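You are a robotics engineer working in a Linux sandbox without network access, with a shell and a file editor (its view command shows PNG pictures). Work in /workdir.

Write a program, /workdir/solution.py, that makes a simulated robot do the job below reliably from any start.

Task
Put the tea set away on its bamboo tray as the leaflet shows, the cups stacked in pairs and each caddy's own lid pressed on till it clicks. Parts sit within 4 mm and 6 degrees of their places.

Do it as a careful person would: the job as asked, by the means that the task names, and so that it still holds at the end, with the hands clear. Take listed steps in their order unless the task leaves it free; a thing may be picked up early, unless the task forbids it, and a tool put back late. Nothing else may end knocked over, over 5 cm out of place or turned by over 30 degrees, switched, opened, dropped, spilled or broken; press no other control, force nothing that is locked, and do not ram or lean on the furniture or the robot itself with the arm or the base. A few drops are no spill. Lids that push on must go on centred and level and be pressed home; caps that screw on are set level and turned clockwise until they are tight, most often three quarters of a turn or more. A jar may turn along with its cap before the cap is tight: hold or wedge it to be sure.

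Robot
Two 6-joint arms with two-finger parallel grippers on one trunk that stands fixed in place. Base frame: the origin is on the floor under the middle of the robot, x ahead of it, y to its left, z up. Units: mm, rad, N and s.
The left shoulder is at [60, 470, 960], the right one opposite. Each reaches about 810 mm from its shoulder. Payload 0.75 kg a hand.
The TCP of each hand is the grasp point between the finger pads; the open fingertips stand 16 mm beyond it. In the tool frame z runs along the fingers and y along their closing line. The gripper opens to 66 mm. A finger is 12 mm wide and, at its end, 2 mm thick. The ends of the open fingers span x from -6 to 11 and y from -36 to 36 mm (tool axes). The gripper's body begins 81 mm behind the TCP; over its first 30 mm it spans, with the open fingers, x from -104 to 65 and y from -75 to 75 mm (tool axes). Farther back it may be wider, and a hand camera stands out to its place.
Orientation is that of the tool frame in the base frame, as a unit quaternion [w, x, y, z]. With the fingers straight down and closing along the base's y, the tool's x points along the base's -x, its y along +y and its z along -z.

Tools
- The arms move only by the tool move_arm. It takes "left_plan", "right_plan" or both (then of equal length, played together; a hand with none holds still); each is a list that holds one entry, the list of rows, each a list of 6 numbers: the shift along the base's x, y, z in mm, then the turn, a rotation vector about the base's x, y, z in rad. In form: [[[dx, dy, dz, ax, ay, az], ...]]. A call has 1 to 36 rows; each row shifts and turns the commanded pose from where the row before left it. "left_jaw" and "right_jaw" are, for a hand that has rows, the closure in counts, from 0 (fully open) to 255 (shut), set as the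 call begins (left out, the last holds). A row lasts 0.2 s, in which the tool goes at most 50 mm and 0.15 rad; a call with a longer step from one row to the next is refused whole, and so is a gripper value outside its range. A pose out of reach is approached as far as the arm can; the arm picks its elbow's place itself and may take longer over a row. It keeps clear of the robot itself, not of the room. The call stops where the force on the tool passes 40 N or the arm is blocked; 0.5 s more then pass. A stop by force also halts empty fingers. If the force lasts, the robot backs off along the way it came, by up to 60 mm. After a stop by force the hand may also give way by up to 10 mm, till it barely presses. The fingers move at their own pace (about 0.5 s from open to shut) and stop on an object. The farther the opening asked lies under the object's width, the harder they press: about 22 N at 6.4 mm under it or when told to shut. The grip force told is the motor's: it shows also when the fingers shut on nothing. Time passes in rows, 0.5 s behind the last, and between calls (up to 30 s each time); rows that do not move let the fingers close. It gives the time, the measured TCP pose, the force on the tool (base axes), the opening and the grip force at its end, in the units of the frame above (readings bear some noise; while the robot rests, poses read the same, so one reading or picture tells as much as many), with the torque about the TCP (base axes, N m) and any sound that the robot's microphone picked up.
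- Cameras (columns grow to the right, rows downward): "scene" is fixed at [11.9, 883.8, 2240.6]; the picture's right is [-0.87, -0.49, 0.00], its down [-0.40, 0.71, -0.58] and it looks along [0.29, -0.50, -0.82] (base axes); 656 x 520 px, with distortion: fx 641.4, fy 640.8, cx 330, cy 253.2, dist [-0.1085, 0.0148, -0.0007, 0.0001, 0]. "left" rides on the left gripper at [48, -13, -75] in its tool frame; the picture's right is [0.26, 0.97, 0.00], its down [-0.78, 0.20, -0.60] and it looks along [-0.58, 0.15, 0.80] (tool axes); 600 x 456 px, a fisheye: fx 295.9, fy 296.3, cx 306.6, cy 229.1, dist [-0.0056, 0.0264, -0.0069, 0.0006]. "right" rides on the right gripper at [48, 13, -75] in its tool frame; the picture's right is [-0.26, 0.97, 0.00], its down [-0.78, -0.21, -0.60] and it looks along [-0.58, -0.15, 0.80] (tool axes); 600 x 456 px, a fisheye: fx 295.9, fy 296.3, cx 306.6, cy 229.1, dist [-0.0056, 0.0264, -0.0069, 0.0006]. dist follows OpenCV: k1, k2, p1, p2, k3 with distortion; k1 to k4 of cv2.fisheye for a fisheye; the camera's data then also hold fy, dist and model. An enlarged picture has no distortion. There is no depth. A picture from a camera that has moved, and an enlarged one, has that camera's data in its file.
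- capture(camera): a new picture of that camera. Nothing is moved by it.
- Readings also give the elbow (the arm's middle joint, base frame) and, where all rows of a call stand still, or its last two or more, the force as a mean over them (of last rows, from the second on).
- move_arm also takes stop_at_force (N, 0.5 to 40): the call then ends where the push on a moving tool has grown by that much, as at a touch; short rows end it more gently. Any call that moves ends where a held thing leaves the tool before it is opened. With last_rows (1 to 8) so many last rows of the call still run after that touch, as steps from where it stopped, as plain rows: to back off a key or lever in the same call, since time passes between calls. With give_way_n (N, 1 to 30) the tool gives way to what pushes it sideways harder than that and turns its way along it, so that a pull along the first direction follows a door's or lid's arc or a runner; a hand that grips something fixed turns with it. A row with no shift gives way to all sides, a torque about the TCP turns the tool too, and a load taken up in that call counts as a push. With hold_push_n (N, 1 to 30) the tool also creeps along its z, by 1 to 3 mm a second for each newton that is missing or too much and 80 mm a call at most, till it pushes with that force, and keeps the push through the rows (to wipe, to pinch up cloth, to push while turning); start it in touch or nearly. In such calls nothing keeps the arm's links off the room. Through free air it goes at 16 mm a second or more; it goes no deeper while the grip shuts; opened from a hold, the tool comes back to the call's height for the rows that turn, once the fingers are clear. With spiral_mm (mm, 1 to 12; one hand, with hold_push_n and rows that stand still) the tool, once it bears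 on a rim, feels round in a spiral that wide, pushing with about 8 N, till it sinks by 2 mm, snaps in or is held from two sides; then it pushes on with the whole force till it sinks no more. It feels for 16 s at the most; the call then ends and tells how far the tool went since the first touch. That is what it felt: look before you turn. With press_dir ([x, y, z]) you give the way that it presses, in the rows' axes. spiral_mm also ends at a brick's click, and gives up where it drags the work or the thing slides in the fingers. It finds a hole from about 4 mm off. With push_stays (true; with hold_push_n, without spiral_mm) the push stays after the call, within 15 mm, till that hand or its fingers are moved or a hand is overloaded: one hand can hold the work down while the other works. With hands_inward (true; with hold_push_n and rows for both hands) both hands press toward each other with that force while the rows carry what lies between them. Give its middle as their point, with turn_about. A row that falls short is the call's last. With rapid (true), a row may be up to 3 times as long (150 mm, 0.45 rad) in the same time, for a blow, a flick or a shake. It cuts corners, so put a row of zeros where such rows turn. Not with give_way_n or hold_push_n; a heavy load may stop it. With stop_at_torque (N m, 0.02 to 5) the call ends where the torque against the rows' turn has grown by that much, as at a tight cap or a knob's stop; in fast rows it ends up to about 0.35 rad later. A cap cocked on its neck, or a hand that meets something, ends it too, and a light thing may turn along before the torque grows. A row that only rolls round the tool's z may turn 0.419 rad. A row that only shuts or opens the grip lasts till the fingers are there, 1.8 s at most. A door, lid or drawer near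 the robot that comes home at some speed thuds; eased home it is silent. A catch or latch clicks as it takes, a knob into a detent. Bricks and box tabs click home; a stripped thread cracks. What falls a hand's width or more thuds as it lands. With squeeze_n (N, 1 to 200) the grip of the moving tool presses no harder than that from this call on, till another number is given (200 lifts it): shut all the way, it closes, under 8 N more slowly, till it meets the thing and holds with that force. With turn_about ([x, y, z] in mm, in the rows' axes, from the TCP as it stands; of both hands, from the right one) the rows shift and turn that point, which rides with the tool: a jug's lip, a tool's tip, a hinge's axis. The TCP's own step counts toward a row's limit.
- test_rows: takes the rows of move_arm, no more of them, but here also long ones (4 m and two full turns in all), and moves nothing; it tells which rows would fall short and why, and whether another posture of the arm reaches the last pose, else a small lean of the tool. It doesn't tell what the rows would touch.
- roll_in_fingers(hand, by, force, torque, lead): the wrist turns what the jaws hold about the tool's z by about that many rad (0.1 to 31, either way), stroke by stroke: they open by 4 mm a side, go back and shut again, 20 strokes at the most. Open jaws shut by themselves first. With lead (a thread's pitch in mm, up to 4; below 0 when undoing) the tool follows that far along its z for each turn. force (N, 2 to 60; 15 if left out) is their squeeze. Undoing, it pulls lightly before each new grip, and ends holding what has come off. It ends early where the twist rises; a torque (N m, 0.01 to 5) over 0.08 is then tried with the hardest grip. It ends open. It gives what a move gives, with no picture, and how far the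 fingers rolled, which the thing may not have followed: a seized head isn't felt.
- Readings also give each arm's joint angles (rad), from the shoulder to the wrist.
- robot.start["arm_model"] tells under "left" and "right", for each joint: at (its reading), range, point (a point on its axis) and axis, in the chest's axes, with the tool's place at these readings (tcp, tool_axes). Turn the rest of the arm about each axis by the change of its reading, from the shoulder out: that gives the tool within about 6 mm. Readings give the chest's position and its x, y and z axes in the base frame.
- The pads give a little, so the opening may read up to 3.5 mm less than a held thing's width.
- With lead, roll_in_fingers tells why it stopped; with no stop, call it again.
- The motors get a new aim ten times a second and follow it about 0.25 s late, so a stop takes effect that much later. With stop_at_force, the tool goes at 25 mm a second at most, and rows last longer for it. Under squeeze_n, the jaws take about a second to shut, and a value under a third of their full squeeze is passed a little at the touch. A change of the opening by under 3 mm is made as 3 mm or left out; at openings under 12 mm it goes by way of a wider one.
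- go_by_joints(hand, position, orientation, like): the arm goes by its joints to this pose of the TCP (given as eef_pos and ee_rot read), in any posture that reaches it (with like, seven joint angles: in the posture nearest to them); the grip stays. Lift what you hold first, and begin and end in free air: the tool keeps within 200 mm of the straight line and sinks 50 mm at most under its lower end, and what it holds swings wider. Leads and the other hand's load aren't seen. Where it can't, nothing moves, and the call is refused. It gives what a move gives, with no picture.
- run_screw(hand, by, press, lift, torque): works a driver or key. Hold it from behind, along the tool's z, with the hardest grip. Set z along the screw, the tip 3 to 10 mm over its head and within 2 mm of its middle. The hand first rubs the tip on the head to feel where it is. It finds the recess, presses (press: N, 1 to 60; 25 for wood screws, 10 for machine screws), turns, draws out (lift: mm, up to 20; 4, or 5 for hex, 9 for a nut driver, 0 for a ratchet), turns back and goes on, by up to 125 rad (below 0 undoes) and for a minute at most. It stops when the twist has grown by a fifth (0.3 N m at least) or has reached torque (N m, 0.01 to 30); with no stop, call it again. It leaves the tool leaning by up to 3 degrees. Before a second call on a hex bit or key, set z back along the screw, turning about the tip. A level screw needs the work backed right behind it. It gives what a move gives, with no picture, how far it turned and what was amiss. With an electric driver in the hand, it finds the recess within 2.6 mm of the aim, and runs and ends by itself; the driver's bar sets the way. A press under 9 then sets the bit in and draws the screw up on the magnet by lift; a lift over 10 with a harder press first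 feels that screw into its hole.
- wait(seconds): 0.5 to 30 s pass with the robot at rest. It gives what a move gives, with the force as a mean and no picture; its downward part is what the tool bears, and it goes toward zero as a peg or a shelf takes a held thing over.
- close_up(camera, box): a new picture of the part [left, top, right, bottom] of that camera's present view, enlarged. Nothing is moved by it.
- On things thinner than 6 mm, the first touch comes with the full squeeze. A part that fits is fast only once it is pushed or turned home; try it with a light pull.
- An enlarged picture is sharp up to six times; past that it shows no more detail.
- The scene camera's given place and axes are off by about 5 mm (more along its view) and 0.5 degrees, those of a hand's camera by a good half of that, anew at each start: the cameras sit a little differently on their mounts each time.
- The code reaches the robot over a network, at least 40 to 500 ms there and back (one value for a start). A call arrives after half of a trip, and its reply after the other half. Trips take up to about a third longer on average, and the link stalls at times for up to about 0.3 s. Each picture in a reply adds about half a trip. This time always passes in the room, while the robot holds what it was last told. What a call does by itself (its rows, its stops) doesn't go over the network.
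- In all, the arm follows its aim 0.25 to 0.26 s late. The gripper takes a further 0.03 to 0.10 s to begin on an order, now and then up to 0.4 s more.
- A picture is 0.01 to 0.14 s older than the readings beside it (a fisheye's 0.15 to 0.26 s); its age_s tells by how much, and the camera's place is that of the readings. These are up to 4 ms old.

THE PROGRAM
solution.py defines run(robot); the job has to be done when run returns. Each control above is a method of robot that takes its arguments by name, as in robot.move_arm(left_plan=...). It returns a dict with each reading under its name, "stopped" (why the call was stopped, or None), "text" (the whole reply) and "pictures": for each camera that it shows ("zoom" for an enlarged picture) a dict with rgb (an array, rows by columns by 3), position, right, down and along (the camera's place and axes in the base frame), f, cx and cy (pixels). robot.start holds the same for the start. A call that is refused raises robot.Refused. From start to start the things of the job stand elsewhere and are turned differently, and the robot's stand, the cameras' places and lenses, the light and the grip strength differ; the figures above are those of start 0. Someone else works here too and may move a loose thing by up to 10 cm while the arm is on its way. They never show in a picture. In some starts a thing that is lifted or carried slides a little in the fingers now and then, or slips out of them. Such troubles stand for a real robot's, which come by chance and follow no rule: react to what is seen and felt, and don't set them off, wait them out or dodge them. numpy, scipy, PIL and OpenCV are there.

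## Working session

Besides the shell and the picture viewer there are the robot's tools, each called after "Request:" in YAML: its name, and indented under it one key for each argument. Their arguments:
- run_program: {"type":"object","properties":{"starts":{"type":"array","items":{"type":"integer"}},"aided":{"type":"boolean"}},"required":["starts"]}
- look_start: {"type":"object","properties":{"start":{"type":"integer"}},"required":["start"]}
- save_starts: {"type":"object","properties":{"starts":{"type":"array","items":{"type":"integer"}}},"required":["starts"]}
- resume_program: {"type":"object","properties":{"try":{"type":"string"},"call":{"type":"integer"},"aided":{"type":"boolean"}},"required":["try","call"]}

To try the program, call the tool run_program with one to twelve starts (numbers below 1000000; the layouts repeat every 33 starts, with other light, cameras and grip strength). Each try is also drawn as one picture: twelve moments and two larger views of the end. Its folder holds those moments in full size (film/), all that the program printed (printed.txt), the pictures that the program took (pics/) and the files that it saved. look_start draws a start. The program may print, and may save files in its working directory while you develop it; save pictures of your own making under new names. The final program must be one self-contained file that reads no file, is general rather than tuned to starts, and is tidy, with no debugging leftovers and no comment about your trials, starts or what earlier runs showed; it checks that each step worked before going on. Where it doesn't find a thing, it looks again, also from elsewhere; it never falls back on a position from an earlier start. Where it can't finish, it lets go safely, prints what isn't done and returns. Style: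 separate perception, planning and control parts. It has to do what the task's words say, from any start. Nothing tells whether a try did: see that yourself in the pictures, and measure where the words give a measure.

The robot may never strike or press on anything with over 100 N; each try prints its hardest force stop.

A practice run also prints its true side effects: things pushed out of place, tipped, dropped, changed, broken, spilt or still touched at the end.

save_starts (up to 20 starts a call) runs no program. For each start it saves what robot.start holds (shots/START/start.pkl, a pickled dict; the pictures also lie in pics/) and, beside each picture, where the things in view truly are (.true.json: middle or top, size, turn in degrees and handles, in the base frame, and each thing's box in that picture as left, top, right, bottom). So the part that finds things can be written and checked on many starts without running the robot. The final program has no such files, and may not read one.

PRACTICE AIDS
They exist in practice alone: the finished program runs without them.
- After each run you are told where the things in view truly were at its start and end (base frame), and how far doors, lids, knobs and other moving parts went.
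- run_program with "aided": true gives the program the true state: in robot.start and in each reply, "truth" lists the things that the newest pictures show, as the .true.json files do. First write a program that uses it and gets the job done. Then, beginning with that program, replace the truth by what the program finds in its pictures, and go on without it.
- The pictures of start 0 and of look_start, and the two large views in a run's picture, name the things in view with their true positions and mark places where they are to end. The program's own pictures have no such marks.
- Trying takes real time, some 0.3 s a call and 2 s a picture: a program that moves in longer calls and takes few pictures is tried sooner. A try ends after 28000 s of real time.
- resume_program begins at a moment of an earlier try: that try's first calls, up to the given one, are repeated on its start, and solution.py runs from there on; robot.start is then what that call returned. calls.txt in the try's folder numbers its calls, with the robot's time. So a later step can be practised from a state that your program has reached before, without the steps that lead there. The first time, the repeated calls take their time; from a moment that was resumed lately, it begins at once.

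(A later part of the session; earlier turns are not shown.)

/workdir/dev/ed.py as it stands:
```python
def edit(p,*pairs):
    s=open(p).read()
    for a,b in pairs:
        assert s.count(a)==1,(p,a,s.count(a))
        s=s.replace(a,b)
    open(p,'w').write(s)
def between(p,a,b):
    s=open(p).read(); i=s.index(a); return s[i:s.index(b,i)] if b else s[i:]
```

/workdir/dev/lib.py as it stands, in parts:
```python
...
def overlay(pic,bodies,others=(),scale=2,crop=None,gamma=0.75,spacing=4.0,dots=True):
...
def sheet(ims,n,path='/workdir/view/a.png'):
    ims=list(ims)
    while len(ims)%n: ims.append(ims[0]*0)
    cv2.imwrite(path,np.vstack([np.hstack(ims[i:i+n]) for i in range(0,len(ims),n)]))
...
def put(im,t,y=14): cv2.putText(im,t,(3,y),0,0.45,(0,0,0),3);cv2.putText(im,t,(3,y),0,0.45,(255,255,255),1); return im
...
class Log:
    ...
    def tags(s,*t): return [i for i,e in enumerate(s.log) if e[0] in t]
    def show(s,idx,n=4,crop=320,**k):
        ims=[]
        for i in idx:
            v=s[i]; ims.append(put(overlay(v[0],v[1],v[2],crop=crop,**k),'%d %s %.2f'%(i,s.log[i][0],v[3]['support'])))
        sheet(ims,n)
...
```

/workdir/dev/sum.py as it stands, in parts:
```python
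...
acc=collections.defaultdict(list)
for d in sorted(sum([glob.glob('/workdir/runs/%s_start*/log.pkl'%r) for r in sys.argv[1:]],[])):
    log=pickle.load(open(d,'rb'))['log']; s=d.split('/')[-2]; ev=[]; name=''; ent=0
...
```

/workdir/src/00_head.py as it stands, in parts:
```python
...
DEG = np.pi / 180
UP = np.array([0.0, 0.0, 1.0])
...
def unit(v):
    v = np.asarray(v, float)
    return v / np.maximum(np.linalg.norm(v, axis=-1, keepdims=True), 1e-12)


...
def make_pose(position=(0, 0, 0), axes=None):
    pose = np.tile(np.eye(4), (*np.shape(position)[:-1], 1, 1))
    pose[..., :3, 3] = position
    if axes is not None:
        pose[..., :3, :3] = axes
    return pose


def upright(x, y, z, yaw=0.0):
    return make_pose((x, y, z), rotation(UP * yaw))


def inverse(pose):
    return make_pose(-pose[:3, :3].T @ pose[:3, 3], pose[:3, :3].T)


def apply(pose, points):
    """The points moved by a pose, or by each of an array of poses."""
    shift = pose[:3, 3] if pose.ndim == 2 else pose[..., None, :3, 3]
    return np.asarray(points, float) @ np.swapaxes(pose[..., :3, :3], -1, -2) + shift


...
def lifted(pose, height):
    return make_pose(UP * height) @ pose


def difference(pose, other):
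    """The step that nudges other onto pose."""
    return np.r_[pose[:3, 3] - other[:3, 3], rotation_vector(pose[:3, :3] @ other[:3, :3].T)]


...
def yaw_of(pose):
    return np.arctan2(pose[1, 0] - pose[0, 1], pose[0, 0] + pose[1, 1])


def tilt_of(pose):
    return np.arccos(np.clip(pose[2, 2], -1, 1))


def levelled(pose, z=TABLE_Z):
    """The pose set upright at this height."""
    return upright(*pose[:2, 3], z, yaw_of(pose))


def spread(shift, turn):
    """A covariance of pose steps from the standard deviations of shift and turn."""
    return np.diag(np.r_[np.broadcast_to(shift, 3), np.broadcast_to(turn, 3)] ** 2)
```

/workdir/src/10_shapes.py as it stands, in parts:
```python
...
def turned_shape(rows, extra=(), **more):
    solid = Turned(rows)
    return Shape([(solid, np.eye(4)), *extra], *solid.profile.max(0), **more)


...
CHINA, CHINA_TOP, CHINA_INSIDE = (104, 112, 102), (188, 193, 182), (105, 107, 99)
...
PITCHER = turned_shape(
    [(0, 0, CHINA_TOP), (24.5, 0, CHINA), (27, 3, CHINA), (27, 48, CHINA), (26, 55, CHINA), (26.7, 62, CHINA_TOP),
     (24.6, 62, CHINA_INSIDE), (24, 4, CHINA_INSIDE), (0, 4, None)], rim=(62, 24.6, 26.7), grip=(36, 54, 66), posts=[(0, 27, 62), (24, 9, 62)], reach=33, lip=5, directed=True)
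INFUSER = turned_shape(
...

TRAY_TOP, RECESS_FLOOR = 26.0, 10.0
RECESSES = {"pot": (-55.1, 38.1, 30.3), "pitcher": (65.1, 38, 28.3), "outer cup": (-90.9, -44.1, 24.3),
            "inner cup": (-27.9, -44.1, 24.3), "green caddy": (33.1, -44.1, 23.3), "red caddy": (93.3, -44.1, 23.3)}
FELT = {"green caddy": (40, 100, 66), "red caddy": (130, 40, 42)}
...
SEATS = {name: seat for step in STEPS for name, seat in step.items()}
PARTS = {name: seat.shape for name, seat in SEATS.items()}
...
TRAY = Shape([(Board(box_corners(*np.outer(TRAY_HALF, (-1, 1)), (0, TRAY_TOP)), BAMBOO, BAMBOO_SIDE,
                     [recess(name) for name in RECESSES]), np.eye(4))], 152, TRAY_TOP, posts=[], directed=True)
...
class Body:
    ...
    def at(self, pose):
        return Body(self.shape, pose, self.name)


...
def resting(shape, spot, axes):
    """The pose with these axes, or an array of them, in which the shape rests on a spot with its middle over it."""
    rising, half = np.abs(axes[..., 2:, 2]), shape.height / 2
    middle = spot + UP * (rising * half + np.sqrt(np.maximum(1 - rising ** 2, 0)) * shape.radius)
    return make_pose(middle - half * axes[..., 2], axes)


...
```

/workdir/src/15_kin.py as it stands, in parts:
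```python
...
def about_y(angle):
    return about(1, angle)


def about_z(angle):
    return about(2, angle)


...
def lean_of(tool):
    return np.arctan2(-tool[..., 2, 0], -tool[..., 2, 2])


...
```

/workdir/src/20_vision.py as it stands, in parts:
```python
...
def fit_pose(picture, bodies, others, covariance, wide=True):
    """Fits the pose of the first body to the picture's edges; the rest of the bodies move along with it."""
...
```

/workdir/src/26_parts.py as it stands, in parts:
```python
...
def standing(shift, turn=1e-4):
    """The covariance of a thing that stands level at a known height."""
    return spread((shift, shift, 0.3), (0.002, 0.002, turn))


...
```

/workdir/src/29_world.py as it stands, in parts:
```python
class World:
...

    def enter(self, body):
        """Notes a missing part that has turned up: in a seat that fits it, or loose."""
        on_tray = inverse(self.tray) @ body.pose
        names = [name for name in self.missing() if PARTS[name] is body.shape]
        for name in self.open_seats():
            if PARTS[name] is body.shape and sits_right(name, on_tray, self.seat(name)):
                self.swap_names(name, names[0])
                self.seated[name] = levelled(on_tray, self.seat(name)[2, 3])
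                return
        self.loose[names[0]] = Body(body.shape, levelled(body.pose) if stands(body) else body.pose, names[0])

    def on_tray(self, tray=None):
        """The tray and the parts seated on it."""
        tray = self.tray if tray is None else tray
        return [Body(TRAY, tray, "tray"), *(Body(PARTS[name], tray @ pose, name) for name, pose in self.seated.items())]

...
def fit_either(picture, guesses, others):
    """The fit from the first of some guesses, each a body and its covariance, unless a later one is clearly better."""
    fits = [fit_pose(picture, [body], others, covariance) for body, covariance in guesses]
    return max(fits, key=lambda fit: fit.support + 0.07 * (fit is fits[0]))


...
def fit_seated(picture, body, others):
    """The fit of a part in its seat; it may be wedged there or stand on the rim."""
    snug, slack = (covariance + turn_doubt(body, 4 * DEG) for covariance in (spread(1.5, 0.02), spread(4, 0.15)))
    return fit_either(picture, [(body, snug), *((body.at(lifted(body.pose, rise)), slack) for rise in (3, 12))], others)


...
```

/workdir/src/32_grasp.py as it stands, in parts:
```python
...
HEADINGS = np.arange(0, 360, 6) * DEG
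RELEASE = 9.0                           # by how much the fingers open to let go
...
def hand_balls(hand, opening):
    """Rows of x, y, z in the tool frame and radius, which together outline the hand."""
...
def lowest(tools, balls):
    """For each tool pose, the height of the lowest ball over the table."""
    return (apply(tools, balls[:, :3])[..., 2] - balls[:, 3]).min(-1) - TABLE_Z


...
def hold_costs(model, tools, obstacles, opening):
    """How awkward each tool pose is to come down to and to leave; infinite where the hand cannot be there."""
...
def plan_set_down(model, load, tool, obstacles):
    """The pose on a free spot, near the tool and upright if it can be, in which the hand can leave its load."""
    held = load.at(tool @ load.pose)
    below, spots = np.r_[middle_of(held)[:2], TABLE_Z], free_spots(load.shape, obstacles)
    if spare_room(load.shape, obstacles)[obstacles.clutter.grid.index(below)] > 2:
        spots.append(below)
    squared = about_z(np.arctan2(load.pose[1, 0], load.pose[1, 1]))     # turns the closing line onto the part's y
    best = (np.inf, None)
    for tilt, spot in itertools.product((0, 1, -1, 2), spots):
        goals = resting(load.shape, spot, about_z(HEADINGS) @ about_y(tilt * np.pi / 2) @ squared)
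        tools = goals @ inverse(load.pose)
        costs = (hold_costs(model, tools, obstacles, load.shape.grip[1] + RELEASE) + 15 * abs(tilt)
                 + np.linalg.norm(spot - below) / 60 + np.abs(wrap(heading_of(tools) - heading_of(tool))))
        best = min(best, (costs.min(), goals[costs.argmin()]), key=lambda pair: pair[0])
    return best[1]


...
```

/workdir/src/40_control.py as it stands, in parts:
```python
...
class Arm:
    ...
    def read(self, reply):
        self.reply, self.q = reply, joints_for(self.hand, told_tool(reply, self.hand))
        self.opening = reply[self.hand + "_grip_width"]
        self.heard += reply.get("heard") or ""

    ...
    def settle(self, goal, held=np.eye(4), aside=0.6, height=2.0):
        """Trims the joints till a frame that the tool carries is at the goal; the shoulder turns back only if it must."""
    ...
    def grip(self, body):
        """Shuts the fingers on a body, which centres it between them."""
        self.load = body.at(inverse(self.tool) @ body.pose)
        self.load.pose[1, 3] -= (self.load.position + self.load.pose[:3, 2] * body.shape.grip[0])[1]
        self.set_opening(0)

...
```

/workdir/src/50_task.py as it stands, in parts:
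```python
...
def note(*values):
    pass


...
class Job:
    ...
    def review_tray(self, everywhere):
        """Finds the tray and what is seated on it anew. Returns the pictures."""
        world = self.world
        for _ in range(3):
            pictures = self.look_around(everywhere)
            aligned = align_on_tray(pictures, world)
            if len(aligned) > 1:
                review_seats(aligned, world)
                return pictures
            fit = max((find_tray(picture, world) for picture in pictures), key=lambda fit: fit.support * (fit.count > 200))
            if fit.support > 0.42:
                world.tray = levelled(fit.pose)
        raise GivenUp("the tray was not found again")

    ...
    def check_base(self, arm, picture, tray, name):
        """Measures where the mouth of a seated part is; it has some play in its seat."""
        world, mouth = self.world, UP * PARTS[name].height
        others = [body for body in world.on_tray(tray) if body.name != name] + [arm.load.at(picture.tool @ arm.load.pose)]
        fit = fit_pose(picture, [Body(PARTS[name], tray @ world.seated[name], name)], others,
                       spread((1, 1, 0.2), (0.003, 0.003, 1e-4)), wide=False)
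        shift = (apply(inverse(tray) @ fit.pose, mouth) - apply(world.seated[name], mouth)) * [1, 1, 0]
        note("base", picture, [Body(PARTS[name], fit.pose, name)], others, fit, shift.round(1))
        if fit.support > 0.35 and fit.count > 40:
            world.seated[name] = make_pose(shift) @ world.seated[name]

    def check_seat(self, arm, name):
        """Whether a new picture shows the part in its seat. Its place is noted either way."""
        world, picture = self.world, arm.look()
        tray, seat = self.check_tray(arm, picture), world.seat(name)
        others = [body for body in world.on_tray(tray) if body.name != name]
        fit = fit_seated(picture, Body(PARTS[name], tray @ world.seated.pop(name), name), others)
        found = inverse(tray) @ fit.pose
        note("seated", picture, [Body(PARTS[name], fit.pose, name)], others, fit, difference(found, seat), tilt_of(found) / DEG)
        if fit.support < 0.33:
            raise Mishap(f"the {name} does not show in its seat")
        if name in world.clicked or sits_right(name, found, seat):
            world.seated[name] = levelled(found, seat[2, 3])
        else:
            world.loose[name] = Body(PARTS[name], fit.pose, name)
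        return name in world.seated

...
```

```bash
cd /workdir && sed -n 59,75p dev/lib.py && cat > dev/t70.py <<'E'
exec(open('/workdir/dev/lib.py').read())
L=Log('023_start164'); L.show([285,330,335,408],n=4,crop=320)
E
python dev/t70.py; sed -n 287,322p runs/023_start164/notes.txt | cut -c1-150
```

```text
class Log:
    def __init__(s,d):
        d=glob.glob('/workdir/runs/'+d+'/log.pkl')[0]; s.__dict__.update(pickle.load(open(d,'rb'))); s.dir=d[:-8]
    def get(s,v):
        if isinstance(v,tuple) and v and v[0]=='pic':
            d=dict(s.raw[v[1]]); d['rgb']=cv2.imdecode(d['rgb'],1); m=ArmModel(v[2],s.mounts[v[2]]); m.set(v[5]); p=Picture(d,m,v[3],v[4]); p.truth=d['truth']; p.number=v[1]; return p
        if isinstance(v,tuple) and v and v[0]=='body': return Body(PARTS.get(v[3],TRAY),v[2],v[1])
        if isinstance(v,list): return [s.get(x) for x in v]
        return v
    def __getitem__(s,i): return s.get(s.log[i][2])
    def tags(s,*t): return [i for i,e in enumerate(s.log) if e[0] in t]
    def show(s,idx,n=4,crop=320,**k):
        ims=[]
        for i in idx:
            v=s[i]; ims.append(put(overlay(v[0],v[1],v[2],crop=crop,**k),'%d %s %.2f'%(i,s.log[i][0],v[3]['support'])))
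        sheet(ims,n)
COL=[(200,0,0),(0,140,0),(0,0,220),(0,0,0),(180,0,180),(0,160,200)]
286 #442 plan green lid right lean 40 cost 5.7 goal [531.  62. 800.]
287 #444 locate sup 0.38 n 149 [-0.4 -0.0 0.7 | 0.0 0.0 -0.0] 0
288 #448 locate sup 0.64 n 190 [-0.0 0.6 -0.5 | 0.0 0.0 0.0] 0
289 #451 grasp [0.6 1.0 0.7 | -0.4 -0.4 -0.0]
290 #452 closed 43.9 33.0
291 #454 in hand sup 0.68 n 195 [-0.7 -0.4 -0.0 | -0.2 -0.0 -0.0]
292 #456 in hand sup 0.78 n 195 [-0.1 -0.0 -0.0 | -0.0 0.2 -0.0]
293 #456 tray sup 0.64 n 1011 [-0.1 0.4 -0.6 | 0.1 -0.1 -0.2]
294 #456 base sup 0.54 n 205 [-0.  0.  0.]
295 #456 aim 0.2 -0.3
296 #458 hover [-0.9 -0.5 1.1 | -0.1 -0.3 -0.0]
297 #459 in hand sup 0.75 n 195 [-0.2 -0.1 0.1 | -0.0 -0.0 -0.0]
298 #459 tray sup 0.60 n 995 [-0.6 -0.2 0.0 | 0.1 0.0 0.2]
299 #459 base sup 0.56 n 178 [-0. -0. -0.]
300 #459 aim 0.2 -0.3
301 #464 hover [0.4 0.0 0.4 | -0.0 0.1 0.0]
302 #465 entered [1.4 1.5 -1.5 | 0.4 -0.6 -0.1]
303 #467 in hand sup 0.75 n 192 [-0.2 -0.2 0.0 | -0.9 0.9 -0.0]
304 #467 tray sup 0.58 n 1000 [0.4 0.0 0.1 | 0.1 0.0 0.1]
305 #467 base sup 0.55 n 182 [ 0. -0. -0.]
306 #467 aim 0.2 -0.2
307 #469 hover [0.6 -0.0 0.6 | -0.2 0.3 -0.1]
308 #470 entered [-0.2 0.6 -5.3 | 0.1 -0.2 -0.1]
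309 #471 lowered [-0.2 0.5 3.0 | 0.2 -0.2 -0.0]
310 #473 in hand sup 0.53 n 193 [-0.2 -0.1 0.1 | -0.1 -0.0 -0.0]
311 #473 home [-0.4 -0.3 1.6 | 0.1 -0.3 0.1] 0.3
312 #477 tray sup 0.59 n 1138 [0.1 -0.1 0.1 | 0.0 0.1 -0.1]
313 #477 seated sup 0.55 n 146 [-0.4 -0.3 0.6 | -0.1 0.0 150.0] 0.1
314 #480 tray sup 0.57 n 1055 [0.2 1.0 0.0 | 0.0 -0.0 0.3]
315 #480 seated sup 0.43 n 180 [-0.8 0.6 0.3 | -0.2 -0.6 150.0] 0.5
316 #481 tray sup 0.62 n 1075 [-0.0 -0.0 0.1 | 0.0 0.0 -0.0]
317 #487 press 6 [ 0.2 -0.6  0.6] [2.1, -0.1, 9.2]
318 #488 reply {'heard': 'snap'} 1033.3
319 #488 press 10 [-1.1  0.6  0.2] [0.4, -0.3, 12.4]
320 #492 tray sup 0.58 n 1060 [-0.2 -0.3 0.3 | -0.0 -0.0 0.1]
321 #492 seated sup 0.51 n 151 [-0.5 0.5 -0.7 | -0.0 -0.5 150.0] 0.4
```

View /workdir/view/a.png

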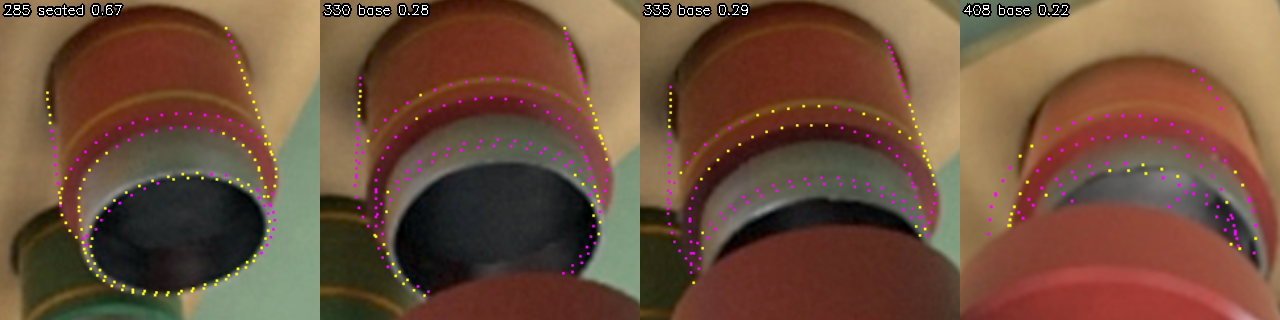

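```bash
cd /workdir && cat > dev/t71.py <<'E'
exec(open('/workdir/dev/lib.py').read())
import collections
np.set_printoptions(precision=2,suppress=True,linewidth=170)
acc=collections.defaultdict(list)
for d in sorted(glob.glob('/workdir/runs/02[13]_start*/log.pkl')):
    log=pickle.load(open(d,'rb'))['log']
    for i,(t,c,v) in enumerate(log):
        if t=='seated':
            name=v[1][0][1]; sh=PARTS[name]; m=v[4]; 
            if v[3]['support']<0.33: continue
            tray=[b for b in v[2] if b[1]=='tray'][0][2]
            found=inverse(tray)@v[1][0][2]
            top=apply(found,UP*sh.height)-found[:3,3]; top[2]=0
            acc['seated',v[1][0][3]].append((np.hypot(*m[:2]),np.hypot(*(m[:2]+top[:2])),v[5]))
        if t=='base':
            acc['base',v[1][0][3]].append((v[3]['support'],np.hypot(*v[4][:2]),v[3]['count']))
for k,a in sorted(acc.items()):
    a=np.array(a); print(k,len(a),*[np.percentile(a[:,j],[0,10,50,90,100]) for j in range(3)])
L=Log('023_start164')
for i in L.tags('in hand')[-42::6]+L.tags('in hand')[-1:]:
    v=L[i]; p=v[0]; load=v[1][0].at(inverse(p.tool)@v[1][0].pose)
    squared = about_z(np.arctan2(load.pose[1, 0], load.pose[1, 1]))
    tool=resting(load.shape,np.array([400,0,740.]),squared)@inverse(load.pose)
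    print(i,lowest(tool,hand_balls(p.model.hand,53)),lean_of(tool)/DEG)
E
python dev/t71.py
```

```text
('base', 'green caddy') 43 [0.28 0.3  0.5  0.6  0.63] [0.   0.   0.22 0.42 1.08] [ 59.   78.2 132.  177.4 206. ]
('base', 'infuser') 34 [0.44 0.51 0.62 0.7  0.72] [0.   0.   0.14 0.65 1.14] [ 75.   89.1 117.5 151.1 167. ]
('base', 'outer cup') 68 [0.41 0.58 0.69 0.78 0.83] [0.   0.   0.1  0.77 1.12] [ 81.  100.8 151.5 187.3 196. ]
('base', 'pot') 34 [0.43 0.52 0.6  0.72 0.82] [0.   0.   0.14 0.55 1.06] [105.  123.  164.5 185.1 197. ]
('base', 'red caddy') 76 [0.14 0.18 0.3  0.67 0.79] [0.   0.1  0.22 0.6  1.5 ] [ 47.   70.5 121.5 154.5 171. ]
('seated', 'green caddy') 16 [0.48 0.51 0.87 1.28 2.42] [0.25 0.38 1.06 1.46 1.6 ] [0.1  0.11 0.29 0.84 2.85]
('seated', 'green lid') 48 [0.39 0.48 0.84 1.98 2.96] [0.29 0.52 0.8  1.96 2.36] [0.05 0.09 0.25 0.77 2.67]
('seated', 'infuser') 16 [0.16 0.22 0.44 1.06 1.37] [0.17 0.2  0.44 1.05 1.39] [0.05 0.07 0.21 0.3  0.37]
('seated', 'outer cup') 64 [0.08 0.2  0.46 1.14 1.43] [0.05 0.12 0.4  1.15 1.54] [0.07 0.12 0.27 0.55 0.81]
('seated', 'pitcher') 17 [0.37 0.62 1.02 2.41 3.85] [0.46 0.68 1.45 2.01 2.68] [0.18 0.28 0.59 1.08 1.28]
('seated', 'pot') 16 [0.09 0.18 0.58 1.24 1.56] [0.13 0.24 0.61 1.76 1.8 ] [0.17 0.27 0.53 0.73 0.79]
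('seated', 'pot lid') 16 [0.23 0.27 0.55 1.01 1.68] [0.11 0.17 0.62 1.17 1.9 ] [0.12 0.32 0.56 0.8  0.9 ]
('seated', 'red caddy') 16 [0.02 0.11 0.22 0.81 2.89] [0.01 0.1  0.29 1.2  1.54] [0.04 0.09 0.35 0.79 3.7 ]
('seated', 'red lid') 47 [0.1  0.3  0.65 1.23 1.67] [0.06 0.27 0.68 1.29 2.55] [ 0.05  0.11  0.25  0.45 10.59]
333 3.7614341894711742 30.453645397793125
369 3.6539124644483536 29.212923934302342
417 3.609284978917799 12.911695395165648
453 3.157373488506437 19.190956600066148
501 3.133165885604626 15.031119036278199
537 2.064937381641016 24.520515418515743
585 2.014731954422132 13.749003044353351
615 1.1522930220136232 19.979245845498735
```

```bash
cd /workdir && cat > dev/t72.py <<'E'
exec(open('/workdir/dev/lib.py').read())
import collections,sys
np.set_printoptions(precision=2,suppress=True,linewidth=170)
acc=collections.defaultdict(list); rnd=np.random.default_rng(0)
for d in sorted(glob.glob('/workdir/runs/02[13]_start*/log.pkl'))[int(sys.argv[1])::2]:
    L=Log(d.split('/')[-2]); last=None
    for i in L.tags('base')[:16]:
        v=L[i]; p=v[0]; b=v[1][0]; name=b.name; others=v[2]
        tray=[o for o in others if o.shape is TRAY][0].pose
        if SEATS[name].base: continue
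        nominal=tray@upright(*RECESSES[name][:2],RECESS_FLOOR,yaw_of(inverse(tray)@b.pose)); mouth=UP*b.shape.height
        cov=spread((1,1,0.2),(0.003,0.003,1e-4))
        res=[]
        for wide in (False,True):
            f=fit_pose(p,[b.at(nominal)],others,cov,wide=wide)
            res+= [f.support,*(apply(inverse(tray)@f.pose,mouth)-apply(inverse(tray)@nominal,mouth))[:2]]
        old=(apply(inverse(tray)@b.pose,mouth)-apply(inverse(tray)@nominal,mouth))[:2]
        r=np.array([v[3]['support'],*old,*res]); acc[name].append(r)
        if abs(r[0]-r[6])>0.06 or np.hypot(*(r[1:3]-r[7:9]))>0.6 or np.hypot(*(r[4:6]-r[7:9]))>0.6 or r[0]<0.4: print(d.split('/')[-2],i,name,r[:3],r[3:6],r[6:])
for k,a in acc.items():
    a=np.array(a); print(k,len(a),a[:,[0,3,6]].mean(0),np.percentile(np.hypot(a[:,7],a[:,8]),[10,50,90,100]))
E
(python dev/t72.py 0 > /tmp/a0 &  python dev/t72.py 1 > /tmp/a1; wait); cat /tmp/a0 /tmp/a1
```

```text
021_start122 138 outer cup [ 0.43 -0.88 -1.1 ] [ 0.46 -0.51 -0.53] [ 0.46 -0.51 -0.53]
021_start126 267 red caddy [ 0.38 -0.15 -0.21] [ 0.36 -0.15 -0.19] [ 0.36 -0.15 -0.19]
021_start128 295 red caddy [ 0.37 -0.01  0.48] [ 0.6  -0.95 -0.34] [ 0.61 -0.97 -0.34]
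023_start139 248 green caddy [ 0.38 -0.91  0.75] [ 0.43 -0.62  0.42] [ 0.42 -0.62  0.42]
023_start142 279 green caddy [0.59 0.3  1.11] [0.41 0.47 0.82] [0.52 0.21 1.19]
023_start142 305 red caddy [0.78 0.42 0.2 ] [0.72 0.44 0.19] [0.72 0.44 0.19]
023_start164 330 red caddy [0.28 1.18 2.62] [ 0.57 -0.62 -0.73] [ 0.57 -0.62 -0.73]
pot 18 [0.64 0.63 0.63] [0.21 0.97 1.42 1.51]
outer cup 22 [0.69 0.69 0.68] [0.32 0.68 1.08 1.16]
inner cup 18 [0.67 0.67 0.67] [0.49 0.89 1.09 1.25]
red caddy 23 [0.59 0.59 0.6 ] [0.21 0.59 1.26 1.38]
green caddy 22 [0.52 0.51 0.51] [0.67 0.99 1.45 1.53]
021_start123 296 green caddy [ 0.38  0.46 -0.94] [ 0.41 -0.05 -0.49] [ 0.41 -0.04 -0.5 ]
021_start125 100 pot [0.43 1.35 1.42] [0.44 1.06 0.56] [0.44 1.36 1.32]
021_start127 138 outer cup [0.55 0.22 0.79] [0.61 0.2  0.82] [0.62 0.2  0.83]
021_start127 222 green caddy [ 0.3  -1.15 -2.57] [ 0.53  1.22 -0.12] [ 0.53  1.22 -0.12]
021_start127 227 green caddy [ 0.28 -0.83 -2.35] [ 0.51  1.11 -0.11] [ 0.51  1.12 -0.11]
021_start127 233 green caddy [ 0.29 -1.05 -1.97] [0.53 0.87 0.18] [0.53 0.85 0.16]
021_start127 239 green caddy [ 0.28 -0.87 -2.11] [0.5  0.94 0.09] [0.5  0.93 0.08]
021_start127 245 green caddy [ 0.28 -0.82 -2.4 ] [ 0.51  1.05 -0.39] [ 0.51  1.06 -0.38]
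021_start127 251 green caddy [ 0.3  -0.76 -2.28] [ 0.52  1.23 -0.04] [ 0.52  1.23 -0.05]
023_start140 263 green caddy [ 0.47 -1.05 -0.68] [ 0.24 -0.38  0.33] [ 0.47 -1.04 -0.67]
023_start140 268 green caddy [ 0.38 -0.98 -0.68] [ 0.29 -0.78 -0.11] [ 0.36 -0.97 -0.68]
023_start145 307 red caddy [ 0.4  -0.98 -1.09] [ 0.24 -0.06 -0.47] [ 0.4  -0.97 -1.08]
pot 16 [0.59 0.59 0.59] [0.54 0.92 1.56 1.89]
inner cup 14 [0.71 0.71 0.71] [0.35 0.92 1.25 1.43]
outer cup 14 [0.67 0.68 0.68] [0.3  0.87 1.27 1.41]
green caddy 21 [0.44 0.47 0.49] [0.8  1.13 1.29 1.36]
red caddy 14 [0.54 0.52 0.53] [0.11 0.83 1.36 1.45]
```

```bash
cd /workdir && cat > /tmp/e.py <<'E'
exec(open('/workdir/dev/ed.py').read())
edit('src/29_world.py',
('''                self.seated[name] = levelled(on_tray, self.seat(name)[2, 3])
                return
''','''                self.settle(name, on_tray)
                return
'''),
('''    def enter(self, body):
''','''    def settle(self, name, pose):
        """Notes a part as seated, with its top as near to that of this pose on the tray as the seat's play allows."""
        seat, top = self.seat(name), UP * PARTS[name].height
        shift = (apply(pose, top) - apply(seat, top)) * [1, 1, 0]
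        self.seated[name] = upright(*(seat[:3, 3] + unit(shift) * min(np.linalg.norm(shift), PLAY)), yaw_of(pose))

    def enter(self, body):
'''))
edit('src/10_shapes.py',('''TRAY_TOP, RECESS_FLOOR = 26.0, 10.0
''','''TRAY_TOP, RECESS_FLOOR = 26.0, 10.0
PLAY = 1.5      # how far a seated part can be from the middle of its seat
'''))
edit('src/50_task.py',
('''        world, mouth = self.world, UP * PARTS[name].height
        others = [body for body in world.on_tray(tray) if body.name != name] + [arm.load.at(picture.tool @ arm.load.pose)]
        fit = fit_pose(picture, [Body(PARTS[name], tray @ world.seated[name], name)], others,
                       spread((1, 1, 0.2), (0.003, 0.003, 1e-4)), wide=False)
        shift = (apply(inverse(tray) @ fit.pose, mouth) - apply(world.seated[name], mouth)) * [1, 1, 0]
        note("base", picture, [Body(PARTS[name], fit.pose, name)], others, fit, shift.round(1))
        if fit.support > 0.35 and fit.count > 40:
            world.seated[name] = make_pose(shift) @ world.seated[name]
''','''        world = self.world
        others = [body for body in world.on_tray(tray) if body.name != name] + [arm.load.at(picture.tool @ arm.load.pose)]
        poses = world.seated[name], make_pose(world.seat(name)[:3, 3], world.seated[name][:3, :3])
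        fit = fit_either(picture, [(Body(PARTS[name], tray @ pose), standing(1)) for pose in poses], others)
        note("base", picture, [Body(PARTS[name], fit.pose, name)], others, fit, difference(inverse(tray) @ fit.pose, poses[0])[:3].round(1))
        if fit.support > 0.35 and fit.count > 40:
            world.settle(name, inverse(tray) @ fit.pose)
'''),
('''            world.seated[name] = levelled(found, seat[2, 3])
''','''            world.settle(name, found)
'''))
edit('src/32_grasp.py',
('''    best = (np.inf, None)
    for tilt, spot in itertools.product((0, 1, -1, 2), spots):
        goals = resting(load.shape, spot, about_z(HEADINGS) @ about_y(tilt * np.pi / 2) @ squared)
        tools = goals @ inverse(load.pose)
        costs = (hold_costs(model, tools, obstacles, load.shape.grip[1] + RELEASE) + 15 * abs(tilt)
''','''    best, opening = (np.inf, None), load.shape.grip[1] + RELEASE
    for tilt, spot in itertools.product((0, 1, -1, 2), spots):
        goals = resting(load.shape, spot, about_z(HEADINGS) @ about_y(tilt * np.pi / 2) @ squared)
        drop = max(2 - lowest(goals[0] @ inverse(load.pose), hand_balls(model.hand, opening)), 0)
        goals = lifted(goals, drop)
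        tools = goals @ inverse(load.pose)
        costs = (hold_costs(model, tools, obstacles, opening) + 15 * abs(tilt) + 2 * drop
'''))
E
python /tmp/e.py; python dev/sum.py 023; grep -n "pulled\|drawn\|stray" runs/023_start*/notes.txt | cut -c1-200
```

```text
023_start137 42:seat pitcher [ 2.3 -0.6  2.8] tilt 1; 108:locate inner cup sup0.05; 108:strange 801; 109:MISHAP the inner cup is not where it was; 140:3rd entry inner cup; 257:slide green lid [  0   0 -24  -1   1   0]
023_start139 27:in hand pitcher sup0.39; 31:in hand pitcher sup0.38; 37:in hand pitcher sup0.39; 109:borne6 outer cup 3.0; 251:3rd entry green lid; 256:seat green lid [ 1.4 -2.6  3.6] tilt 2
023_start140 6:MISHAP the pot is not in the fingers; 58:slide pitcher [ 5  0 -1  0 -1  0]; 157:borne6 inner cup 3.0; 158:slide inner cup [-3  3  1  7  8  0]
023_start142 62:seat pitcher [1.8 1.6 2.9] tilt 1; 83:borne6 infuser 3.5; 151:locate outer top cup sup0.05; 151:strange 1233; 152:MISHAP the outer top cup is not where it was; 214:slide red caddy [-3 -1  0 -2  3  0]; 220:slide red caddy [ 3  3  2  4 -4  0]; 222:slide red caddy [-4 -2  0 -3  4  0]; 230:borne6 red caddy 12.4; 237:3rd entry red caddy; 241:borne6 red caddy -0.2
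023_start145 
023_start164 8:slide pot [ 4 -2 -4 -5 -8  2]; 53:seat pitcher [ 3.2 -2.2  2.3] tilt 1; 59:slide pitcher [ 3  0 -3 -2 -2  0]; 193:3rd entry outer top cup; 285:seat red caddy [1.2 2.6 0.3] tilt 4; 287:locate green lid sup0.38; 350:3rd entry red lid; 387:MISHAP the red lid does not go into its seat; 388:ASIDE red lid; 393:review red caddy True 0.38; 428:3rd entry red lid; 465:MISHAP the red lid does not go into its seat; 466:ASIDE red lid; 506:3rd entry red lid; 543:MISHAP the red lid does not go into its seat; 544:ASIDE red lid; 584:3rd entry red lid; 621:MISHAP the red lid does not go into its seat; 622:ASIDE red lid; 623:ASIDE red lid; 624:ASIDE red lid; 625:ASIDE red lid
('enter', '') 123 mean 0.63 [0. 0. 1. 1. 1.]
('press', '') 22 mean 11.64 [ 6.   6.  10.  17.6 22. ]
('review', True) 55 mean 0.68 [0.38 0.56 0.69 0.78 0.82]
runs/023_start137/notes.txt:115:114 #242 stray [490. 238. 756.] [490. 238. 756.] [-0.  0.  1.] 362.2 0.9
runs/023_start140/notes.txt:9:8 #119 stray [605. 175. 765.] [605. 176. 765.] [ 0.   -0.01  1.  ] 403.0 0.8
runs/023_start142/notes.txt:159:158 #330 stray [448. 126. 756.] [447. 126. 756.] [-0. -0.  1.] 446.0 0.9
runs/023_start145/notes.txt:3:2 #65 pulled [3.4 5.0 7.3 | 0.9 -1.0 0.2] [10.5, 10.0, -4.0]
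runs/023_start145/notes.txt:5:4 #76 drawn [1.8 2.3 0.0 | 0.0 0.0 0.6] [-14.4 -15.8 0.0 | 0.0 0.0 -1.7]
runs/023_start145/notes.txt:7:6 #81 pulled [3.6 -2.8 3.8 | -0.6 -0.8 0.1] [11.6, -8.9, -1.6]
runs/023_start145/notes.txt:9:8 #92 drawn [2.7 -3.6 0.0 | 0.0 0.0 -1.0] [-28.7 -1.1 0.0 | 0.0 0.0 -0.2]
runs/023_start164/notes.txt:399:398 #628 stray [403.  46. 748.] [402.  46. 748.] [ 0.   -0.01  1.  ] 276.9 0.7
runs/023_start164/notes.txt:477:476 #757 stray [467. 142. 748.] [467. 142. 747.] [-0.02 -0.02  1.  ] 262.5 0.8
runs/023_start164/notes.txt:555:554 #884 stray [467. 140. 748.] [466. 139. 748.] [-0.01 -0.01  1.  ] 269.5 0.8
```

```bash
cd /workdir && cat > dev/t73.py <<'E'
exec(open('/workdir/dev/lib.py').read())
np.set_printoptions(precision=1,suppress=True,linewidth=170)
ims=[]
for d in sorted(glob.glob('/workdir/runs/02[13]_start*/log.pkl')):
    L=Log(d.split('/')[-2])
    for i in L.tags('seated'):
        if L.log[i][2][1][0][1]=='pitcher':
            v=L[i]; print(d.split('/')[-2],i,'%.2f'%v[3]['support'],v[3]['count'],v[4][:3],v[4][3:]/DEG,(v[0].eye-v[1][0].position).round())
            if np.linalg.norm(v[4][:3])>2.8: ims.append(put(overlay(v[0],v[1],v[2],crop=400),d.split('/')[-2]))
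sheet(ims[:6],3)
E
python dev/t73.py
```

```text
021_start122 40 0.65 163 [-0.6 -0.2  1. ] [0.1 0.2 0.9] [-37.  61. 156.]
021_start123 83 0.66 158 [0.3 0.7 1.8] [ 0.2  0.6 -1.2] [-42. -48. 159.]
021_start124 51 0.62 192 [-0.3 -1.   1.4] [ 0.2 -0.7 -1. ] [-29.  70. 142.]
021_start125 62 0.60 171 [ 1.1 -1.4  1.7] [0.1 0.1 1.4] [-44. -65. 152.]
021_start126 54 0.49 195 [ 0.9 -0.3  0.7] [-0.8  0.1 -1.8] [-65.  68. 123.]
021_start127 40 0.76 146 [ 0.1 -0.4  2.1] [ 0.3 -0.5  1.1] [-29.  58. 177.]
021_start128 53 0.67 147 [1. 0. 2.] [ 0.5  0.9 -1.3] [-32. -51. 170.]
021_start129 66 0.59 177 [-1.  -1.1  1.4] [-0.  -0.4 -0.5] [-87. -20. 151.]
021_start130 64 0.61 153 [ 0.6 -0.2  1.9] [ 0.5  0.6 -1.3] [-31. -50. 166.]
021_start132 67 0.63 154 [ 0.7 -0.2  1.4] [0.4 0.5 1. ] [-37. -58. 159.]
023_start137 42 0.74 148 [ 2.3 -0.6  2.8] [-0.8 -1.  -1.3] [-53.  11. 169.]
023_start139 40 0.61 175 [ 0.4 -0.7  1.2] [-0.3 -0.2 -2.2] [-74.  88. 138.]
023_start140 74 0.60 158 [ 1.5 -0.8  1.6] [0.4 0.  0.5] [-23. -72. 159.]
023_start142 62 0.75 152 [1.8 1.6 2.9] [ 0.8 -0.2  0.7] [-11. -46. 181.]
023_start145 61 0.68 156 [0.3 0.6 2. ] [-0.2  0.3 -0.2] [-23.  49. 166.]
023_start164 53 0.65 176 [ 3.2 -2.2  2.3] [-1.  -0.7 -1.9] [-73.  16. 152.]
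023_start164 73 0.66 148 [-1.  -0.7  0.3] [ 0.5  0.2 -0.4] [-78.  -8. 170.]
```

View /workdir/view/a.png

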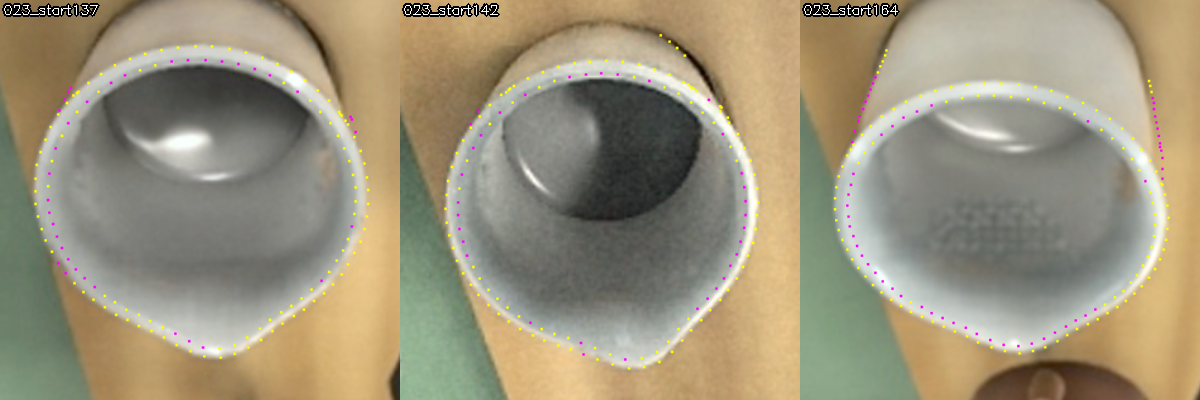

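```bash
cd /workdir && cat > dev/t74.py <<'E'
exec(open('/workdir/dev/lib.py').read())
import sys
np.set_printoptions(precision=2,suppress=True,linewidth=170)
cases=[];held=[]
for d in sorted(glob.glob('/workdir/runs/02[13]_start*/log.pkl')):
    L=Log(d.split('/')[-2])
    for i in L.tags('seated'):
        if L.log[i][2][1][0][1]=='pitcher':
            v=L[i]; tray=[o for o in v[2] if o.shape is TRAY][0].pose; cases.append((v[0],tray,v[2]))
    k=[i for i in L.tags('in hand') if L.log[i][2][1][0][1]=='pitcher']
    if k: v=L[k[0]]; held.append((v[0],v[1][0].pose,v[2]))
def shape(ro,ri,neck,rb=27,lip=5):
    return turned_shape([(0, 0, CHINA_TOP), (24.5, 0, CHINA), (rb, 3, CHINA), (rb, 48, CHINA), (neck, 55, CHINA), (ro, 62, CHINA_TOP),
     (ri, 62, CHINA_INSIDE), (ri-0.6, 4, CHINA_INSIDE), (0, 4, None)], rim=(62, ri, ro), grip=(36, 54, 66), posts=[(0, 27, 62), (24, 9, 62)], reach=33, lip=lip, directed=True)
for a in eval(sys.argv[1]):
    sh=shape(*a); r=[]
    for p,tray,others in cases:
        seat=upright(*RECESSES['pitcher'][:2],10,np.pi)
        f=fit_seated(p,Body(sh,tray@seat),others); m=difference(inverse(tray)@f.pose,seat); r.append([f.support,m[2],np.hypot(*m[:2]),tilt_of(f.pose)/DEG])
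    h=[fit_pose(p,[Body(sh,pose)],others,spread(1.5,0.03),wide=False).support for p,pose,others in held]
    r=np.array(r); print(a,r.mean(0),r.max(0),'held %.3f'%np.mean(h))
E
(python dev/t74.py "[(26.7,24.6,26),(27,24.6,26),(27.2,24.6,26),(27.1,24.2,26),(27.1,25,26)]" > /tmp/a0 &  python dev/t74.py "[(27.1,24.6,26.5),(27.1,24.6,27),(27.1,24.6,25.5),(27.1,24.6,26,27,4.6),(27.1,24.6,26,27,5.4)]" > /tmp/a1; wait); cat /tmp/a0 /tmp/a1
```

```text
(26.7, 24.6, 26) [0.64 1.66 1.31 0.65] [0.75 2.76 3.9  1.24] held 0.543
(27, 24.6, 26) [0.6  0.58 0.88 0.47] [0.7  1.06 2.47 1.76] held 0.507
(27.2, 24.6, 26) [0.63 0.01 0.75 0.3 ] [0.72 0.27 1.2  0.83] held 0.503
(27.1, 24.2, 26) [0.69 0.29 0.76 0.26] [0.78 0.61 1.28 0.71] held 0.572
(27.1, 25, 26) [0.67 0.5  0.86 0.4 ] [0.82 1.46 2.27 1.24] held 0.537
(27.1, 24.6, 26.5) [0.6  0.56 0.97 0.55] [0.72 2.61 2.87 2.47] held 0.509
(27.1, 24.6, 27) [0.6  0.29 0.82 0.42] [0.71 0.66 2.57 1.75] held 0.504
(27.1, 24.6, 25.5) [0.61 0.58 0.94 0.57] [0.72 2.66 2.88 2.41] held 0.509
(27.1, 24.6, 26, 27, 4.6) [0.6  0.44 0.9  0.49] [0.73 0.97 2.51 1.91] held 0.500
(27.1, 24.6, 26, 27, 5.4) [0.62 0.48 1.02 0.55] [0.74 2.91 3.85 3.13] held 0.512
```

```bash
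cd /workdir && (python dev/t74.py "[(27.1,24.0,26),(27.1,23.8,26),(27.1,23.6,26),(27.2,24.0,26),(27.2,23.8,26)]" > /tmp/a0 &  python dev/t74.py "[(27.1,23.9,27.1,27.1),(27.1,23.9,26.5,27.1),(27.1,23.9,26,27.1,5.4),(27.1,23.9,26,27.1,5.8),(27.1,23.9,25.5,27.1)]" > /tmp/a1; wait); cat /tmp/a0 /tmp/a1
```

```text
(27.1, 24.0, 26) [0.71 0.29 0.78 0.32] [0.82 0.58 1.39 0.89] held 0.574
(27.1, 23.8, 26) [0.72 0.31 0.78 0.35] [0.81 0.65 1.51 0.94] held 0.573
(27.1, 23.6, 26) [0.69 0.34 0.79 0.3 ] [0.84 0.73 1.67 0.8 ] held 0.515
(27.2, 24.0, 26) [0.72 0.01 0.8  0.31] [0.82 0.25 1.56 0.89] held 0.587
(27.2, 23.8, 26) [0.72 0.03 0.81 0.27] [0.81 0.33 1.76 0.79] held 0.560
(27.1, 23.9, 27.1, 27.1) [0.71 0.28 0.78 0.37] [0.81 0.55 1.59 0.95] held 0.564
(27.1, 23.9, 26.5, 27.1) [0.72 0.29 0.77 0.36] [0.81 0.53 1.58 0.92] held 0.572
(27.1, 23.9, 26, 27.1, 5.4) [0.72 0.25 0.82 0.3 ] [0.82 0.6  1.59 0.8 ] held 0.572
(27.1, 23.9, 26, 27.1, 5.8) [0.71 0.23 0.81 0.31] [0.82 0.57 1.65 0.87] held 0.569
(27.1, 23.9, 25.5, 27.1) [0.72 0.28 0.79 0.36] [0.82 0.56 1.59 0.94] held 0.573
```

```bash
cd /workdir && cat > /tmp/e.py <<'E'
exec(open('/workdir/dev/ed.py').read())
edit('src/10_shapes.py',('''(26, 55, CHINA), (26.7, 62, CHINA_TOP),
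     (24.6, 62, CHINA_INSIDE), (24, 4, CHINA_INSIDE), (0, 4, None)], rim=(62, 24.6, 26.7),''','''(26, 55, CHINA), (27.2, 62, CHINA_TOP),
     (24, 62, CHINA_INSIDE), (23.4, 4, CHINA_INSIDE), (0, 4, None)], rim=(62, 24, 27.2),'''))
E
python /tmp/e.py; cat > dev/t75.py <<'E'
exec(open('/workdir/dev/lib.py').read())
import collections,sys
np.set_printoptions(precision=2,suppress=True,linewidth=170)
acc=collections.defaultdict(list)
for d in sorted(sum([glob.glob('/workdir/runs/%s_start*/log.pkl'%r) for r in sys.argv[1:]],[])):
    log=pickle.load(open(d,'rb'))['log']; name=None; first=True
    for i,(t,c,v) in enumerate(log):
        if t=='plan': name=v[0]; first=True
        if t=='seated' and v[3]['support']>0.33: acc['seated z',v[1][0][3]].append(v[4][2])
        if t=='locate' and v[3]['support']>0.36: acc['locate z',v[1][0][3]].append(v[1][0][2][2,3]-740)
        if t=='home': acc['home z',name.replace('inner','outer').replace('red','green')].append(v[0][2])
        if t=='entered' and first: acc['first entry',name.replace('inner','outer').replace('red','green')].append(v[1][2]<-2.5); first=False
for k,a in sorted(acc.items()): print(k,len(a),'mean %.2f sd %.2f'%(np.mean(a),np.std(a)))
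E
python dev/t75.py 021 023
```

```text
('first entry', 'green caddy') 32 mean 0.84 sd 0.36
('first entry', 'green lid') 37 mean 0.70 sd 0.46
('first entry', 'infuser') 16 mean 1.00 sd 0.00
('first entry', 'outer cup') 32 mean 0.94 sd 0.24
('first entry', 'outer top cup') 32 mean 1.00 sd 0.00
('first entry', 'pitcher') 17 mean 1.00 sd 0.00
('first entry', 'pot') 16 mean 1.00 sd 0.00
('first entry', 'pot lid') 16 mean 0.88 sd 0.33
('home z', 'green caddy') 34 mean 1.21 sd 2.19
('home z', 'green lid') 34 mean 1.22 sd 4.29
('home z', 'infuser') 18 mean 2.47 sd 1.72
('home z', 'outer cup') 33 mean 1.38 sd 0.94
('home z', 'outer top cup') 34 mean 1.40 sd 1.14
('home z', 'pitcher') 17 mean 2.22 sd 0.98
('home z', 'pot') 16 mean 0.88 sd 0.94
('home z', 'pot lid') 16 mean 0.55 sd 1.20
('locate z', 'green caddy') 35 mean 0.20 sd 0.59
('locate z', 'green lid') 35 mean -0.42 sd 0.83
('locate z', 'infuser') 32 mean 0.41 sd 0.46
('locate z', 'outer cup') 139 mean 0.25 sd 0.72
('locate z', 'pitcher') 69 mean 2.68 sd 2.01
('locate z', 'pot') 79 mean -0.68 sd 0.59
('locate z', 'pot lid') 32 mean -1.22 sd 1.06
('locate z', 'red caddy') 35 mean 0.12 sd 0.51
('locate z', 'red lid') 45 mean 5.04 sd 18.45
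('seated z', 'green caddy') 16 mean 0.08 sd 0.27
('seated z', 'green lid') 48 mean 0.79 sd 0.88
('seated z', 'infuser') 16 mean 0.60 sd 0.30
('seated z', 'outer cup') 64 mean 0.36 sd 0.37
('seated z', 'pitcher') 17 mean 1.68 sd 0.65
('seated z', 'pot') 16 mean -0.69 sd 0.22
('seated z', 'pot lid') 16 mean -0.48 sd 0.56
('seated z', 'red caddy') 16 mean -0.16 sd 0.30
('seated z', 'red lid') 47 mean 0.49 sd 0.86
```

```bash
cd /workdir; grep -h -B3 "left the tool\|not in the fingers" runs/0{17,18,19,21,23}_start*/notes.txt | cut -c1-130 | head -70; ls dev/x*.py; cat dev/x9.py | head -30
```

```text
158 #329 grasp [-0.6 -0.7 -0.6 | -0.2 0.1 0.2]
159 #330 closed 44.8 33.0
160 #332 in hand sup 0.85 n 243 [0.7 -0.5 0.4 | -0.3 -0.2 -0.0]
161 #333 reply {'stopped': 'stopped in row 4 (right hand): the held thing left the tool; the commanded pose is now the measured on
162 #333 mishap stopped in row 4 (right hand): the held thing left the tool; the commanded pose is now the measured one
--
147 #309 grasp [-0.3 1.0 -0.9 | 0.2 0.0 0.1]
148 #310 closed 44.6 19.7
149 #312 in hand sup 0.73 n 238 [-0.6 0.1 0.3 | 0.2 0.4 -0.0]
150 #313 reply {'stopped': 'stopped in row 5 (left hand): the held thing left the tool; the commanded pose is now the measured one
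151 #313 mishap stopped in row 5 (left hand): the held thing left the tool; the commanded pose is now the measured one
--
388 #761 grasp [-0.5 0.3 1.1 | 0.4 -0.2 -0.1]
389 #762 closed 44.6 20.5
390 #764 in hand sup 0.84 n 224 [-0.1 0.4 0.1 | -0.2 0.1 0.0]
391 #765 reply {'stopped': 'stopped in row 12 (right hand): the held thing left the tool; the commanded pose is now the measured o
392 #765 mishap stopped in row 12 (right hand): the held thing left the tool; the commanded pose is now the measured one
--
176 #374 grasp [-0.0 0.1 0.7 | -0.2 -0.2 -0.2]
177 #375 closed 44.5 26.0
178 #377 in hand sup 0.76 n 223 [-1.0 -0.4 1.1 | -0.3 0.1 0.0]
179 #378 reply {'stopped': 'stopped in row 1 (left hand): the held thing left the tool; the commanded pose is now the measured one
180 #378 mishap stopped in row 1 (left hand): the held thing left the tool; the commanded pose is now the measured one
--
3 #63 locate sup 0.73 n 289 [0.1 0.3 0.5 | 0.0 0.0 0.0] 0
4 #65 grasp [-0.3 -1.0 0.4 | -0.2 0.0 -0.0]
5 #66 closed 56.1 21.1
6 #67 reply {'stopped': 'stopped in row 4 (left hand): the held thing left the tool; the commanded pose is now the measured one'} 
7 #67 mishap stopped in row 4 (left hand): the held thing left the tool; the commanded pose is now the measured one
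--
20 #90 grasp [0.1 1.0 -0.2 | -0.1 -0.0 0.3]
21 #91 closed 53.0 22.9
22 #93 in hand sup 0.63 n 186 [0.3 -0.4 0.1 | 0.2 -0.8 -0.1]
23 #94 reply {'stopped': 'stopped in row 5 (left hand): the held thing left the tool; the commanded pose is now the measured one'}
24 #94 mishap stopped in row 5 (left hand): the held thing left the tool; the commanded pose is now the measured one
--
176 #296 locate sup 0.87 n 222 [1.3 -1.9 2.5 | 0.0 0.0 0.0] 0
177 #299 grasp [-0.6 -0.2 -1.2 | 0.2 0.2 -0.0]
178 #300 closed 45.1 32.2
179 #301 reply {'stopped': 'stopped in row 4 (left hand): the held thing left the tool; the commanded pose is now the measured one
180 #301 mishap stopped in row 4 (left hand): the held thing left the tool; the commanded pose is now the measured one
--
3 #66 locate sup 0.61 n 269 [-0.2 0.2 0.7 | 0.0 0.0 -0.6] 0
4 #69 grasp [0.3 -0.6 0.7 | -0.3 0.0 -0.1]
5 #70 closed 55.9 33.0
6 #72 mishap the pot is not in the fingers
dev/x1.py
dev/x2.py
dev/x3.py
dev/x4.py
dev/x5.py
dev/x6.py
dev/x7.py
dev/x8.py
dev/x9.py
def run(robot):
    import pickle
    out = []
    arm = Arm(robot, "left")
    def rec(tag):
        r = arm.reply; out.append((tag, arm.q.copy(), np.array(r["left_joint angles"]), arm.command.copy(), r["left_eef_pos"], r["left_ee_rot"]))
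    for spot, lean in (((472, 30, 900), 10), ((560, -40, 900), 35)):
        b = bearing("left", np.array(spot, float))
        goal = make_pose(spot, hand_axes(b, lean * DEG))
        arm.move([lifted(goal, 30), goal], 30)
        radial = np.array([np.cos(b), np.sin(b), 0])
        for step, n in ((0.3, 30), (-0.3, 30)):
            for k in range(n):
                arm.send([joints_for("left", make_pose(radial * step) @ tool_at("left", arm.command))]); rec("radial")
        for k in range(12):
            arm.move([lifted(goal, 14)], 5, free=False)
            arm.move([lifted(goal, 4)], 6)
            arm.settle(lifted(goal, 3), aside=0.5, height=1.5); rec("hover")
            if k % 2:
                arm.move([lifted(goal, -6)], 3, free=False); rec("straight")
            else:
                arm.follow([arm.q + np.array([0, 0.003 * j, 0, 0, 0, 0]) for j in range(1, 6)], free=False); rec("shoulder")
    pickle.dump(out, open("out.pkl", "wb"))
```

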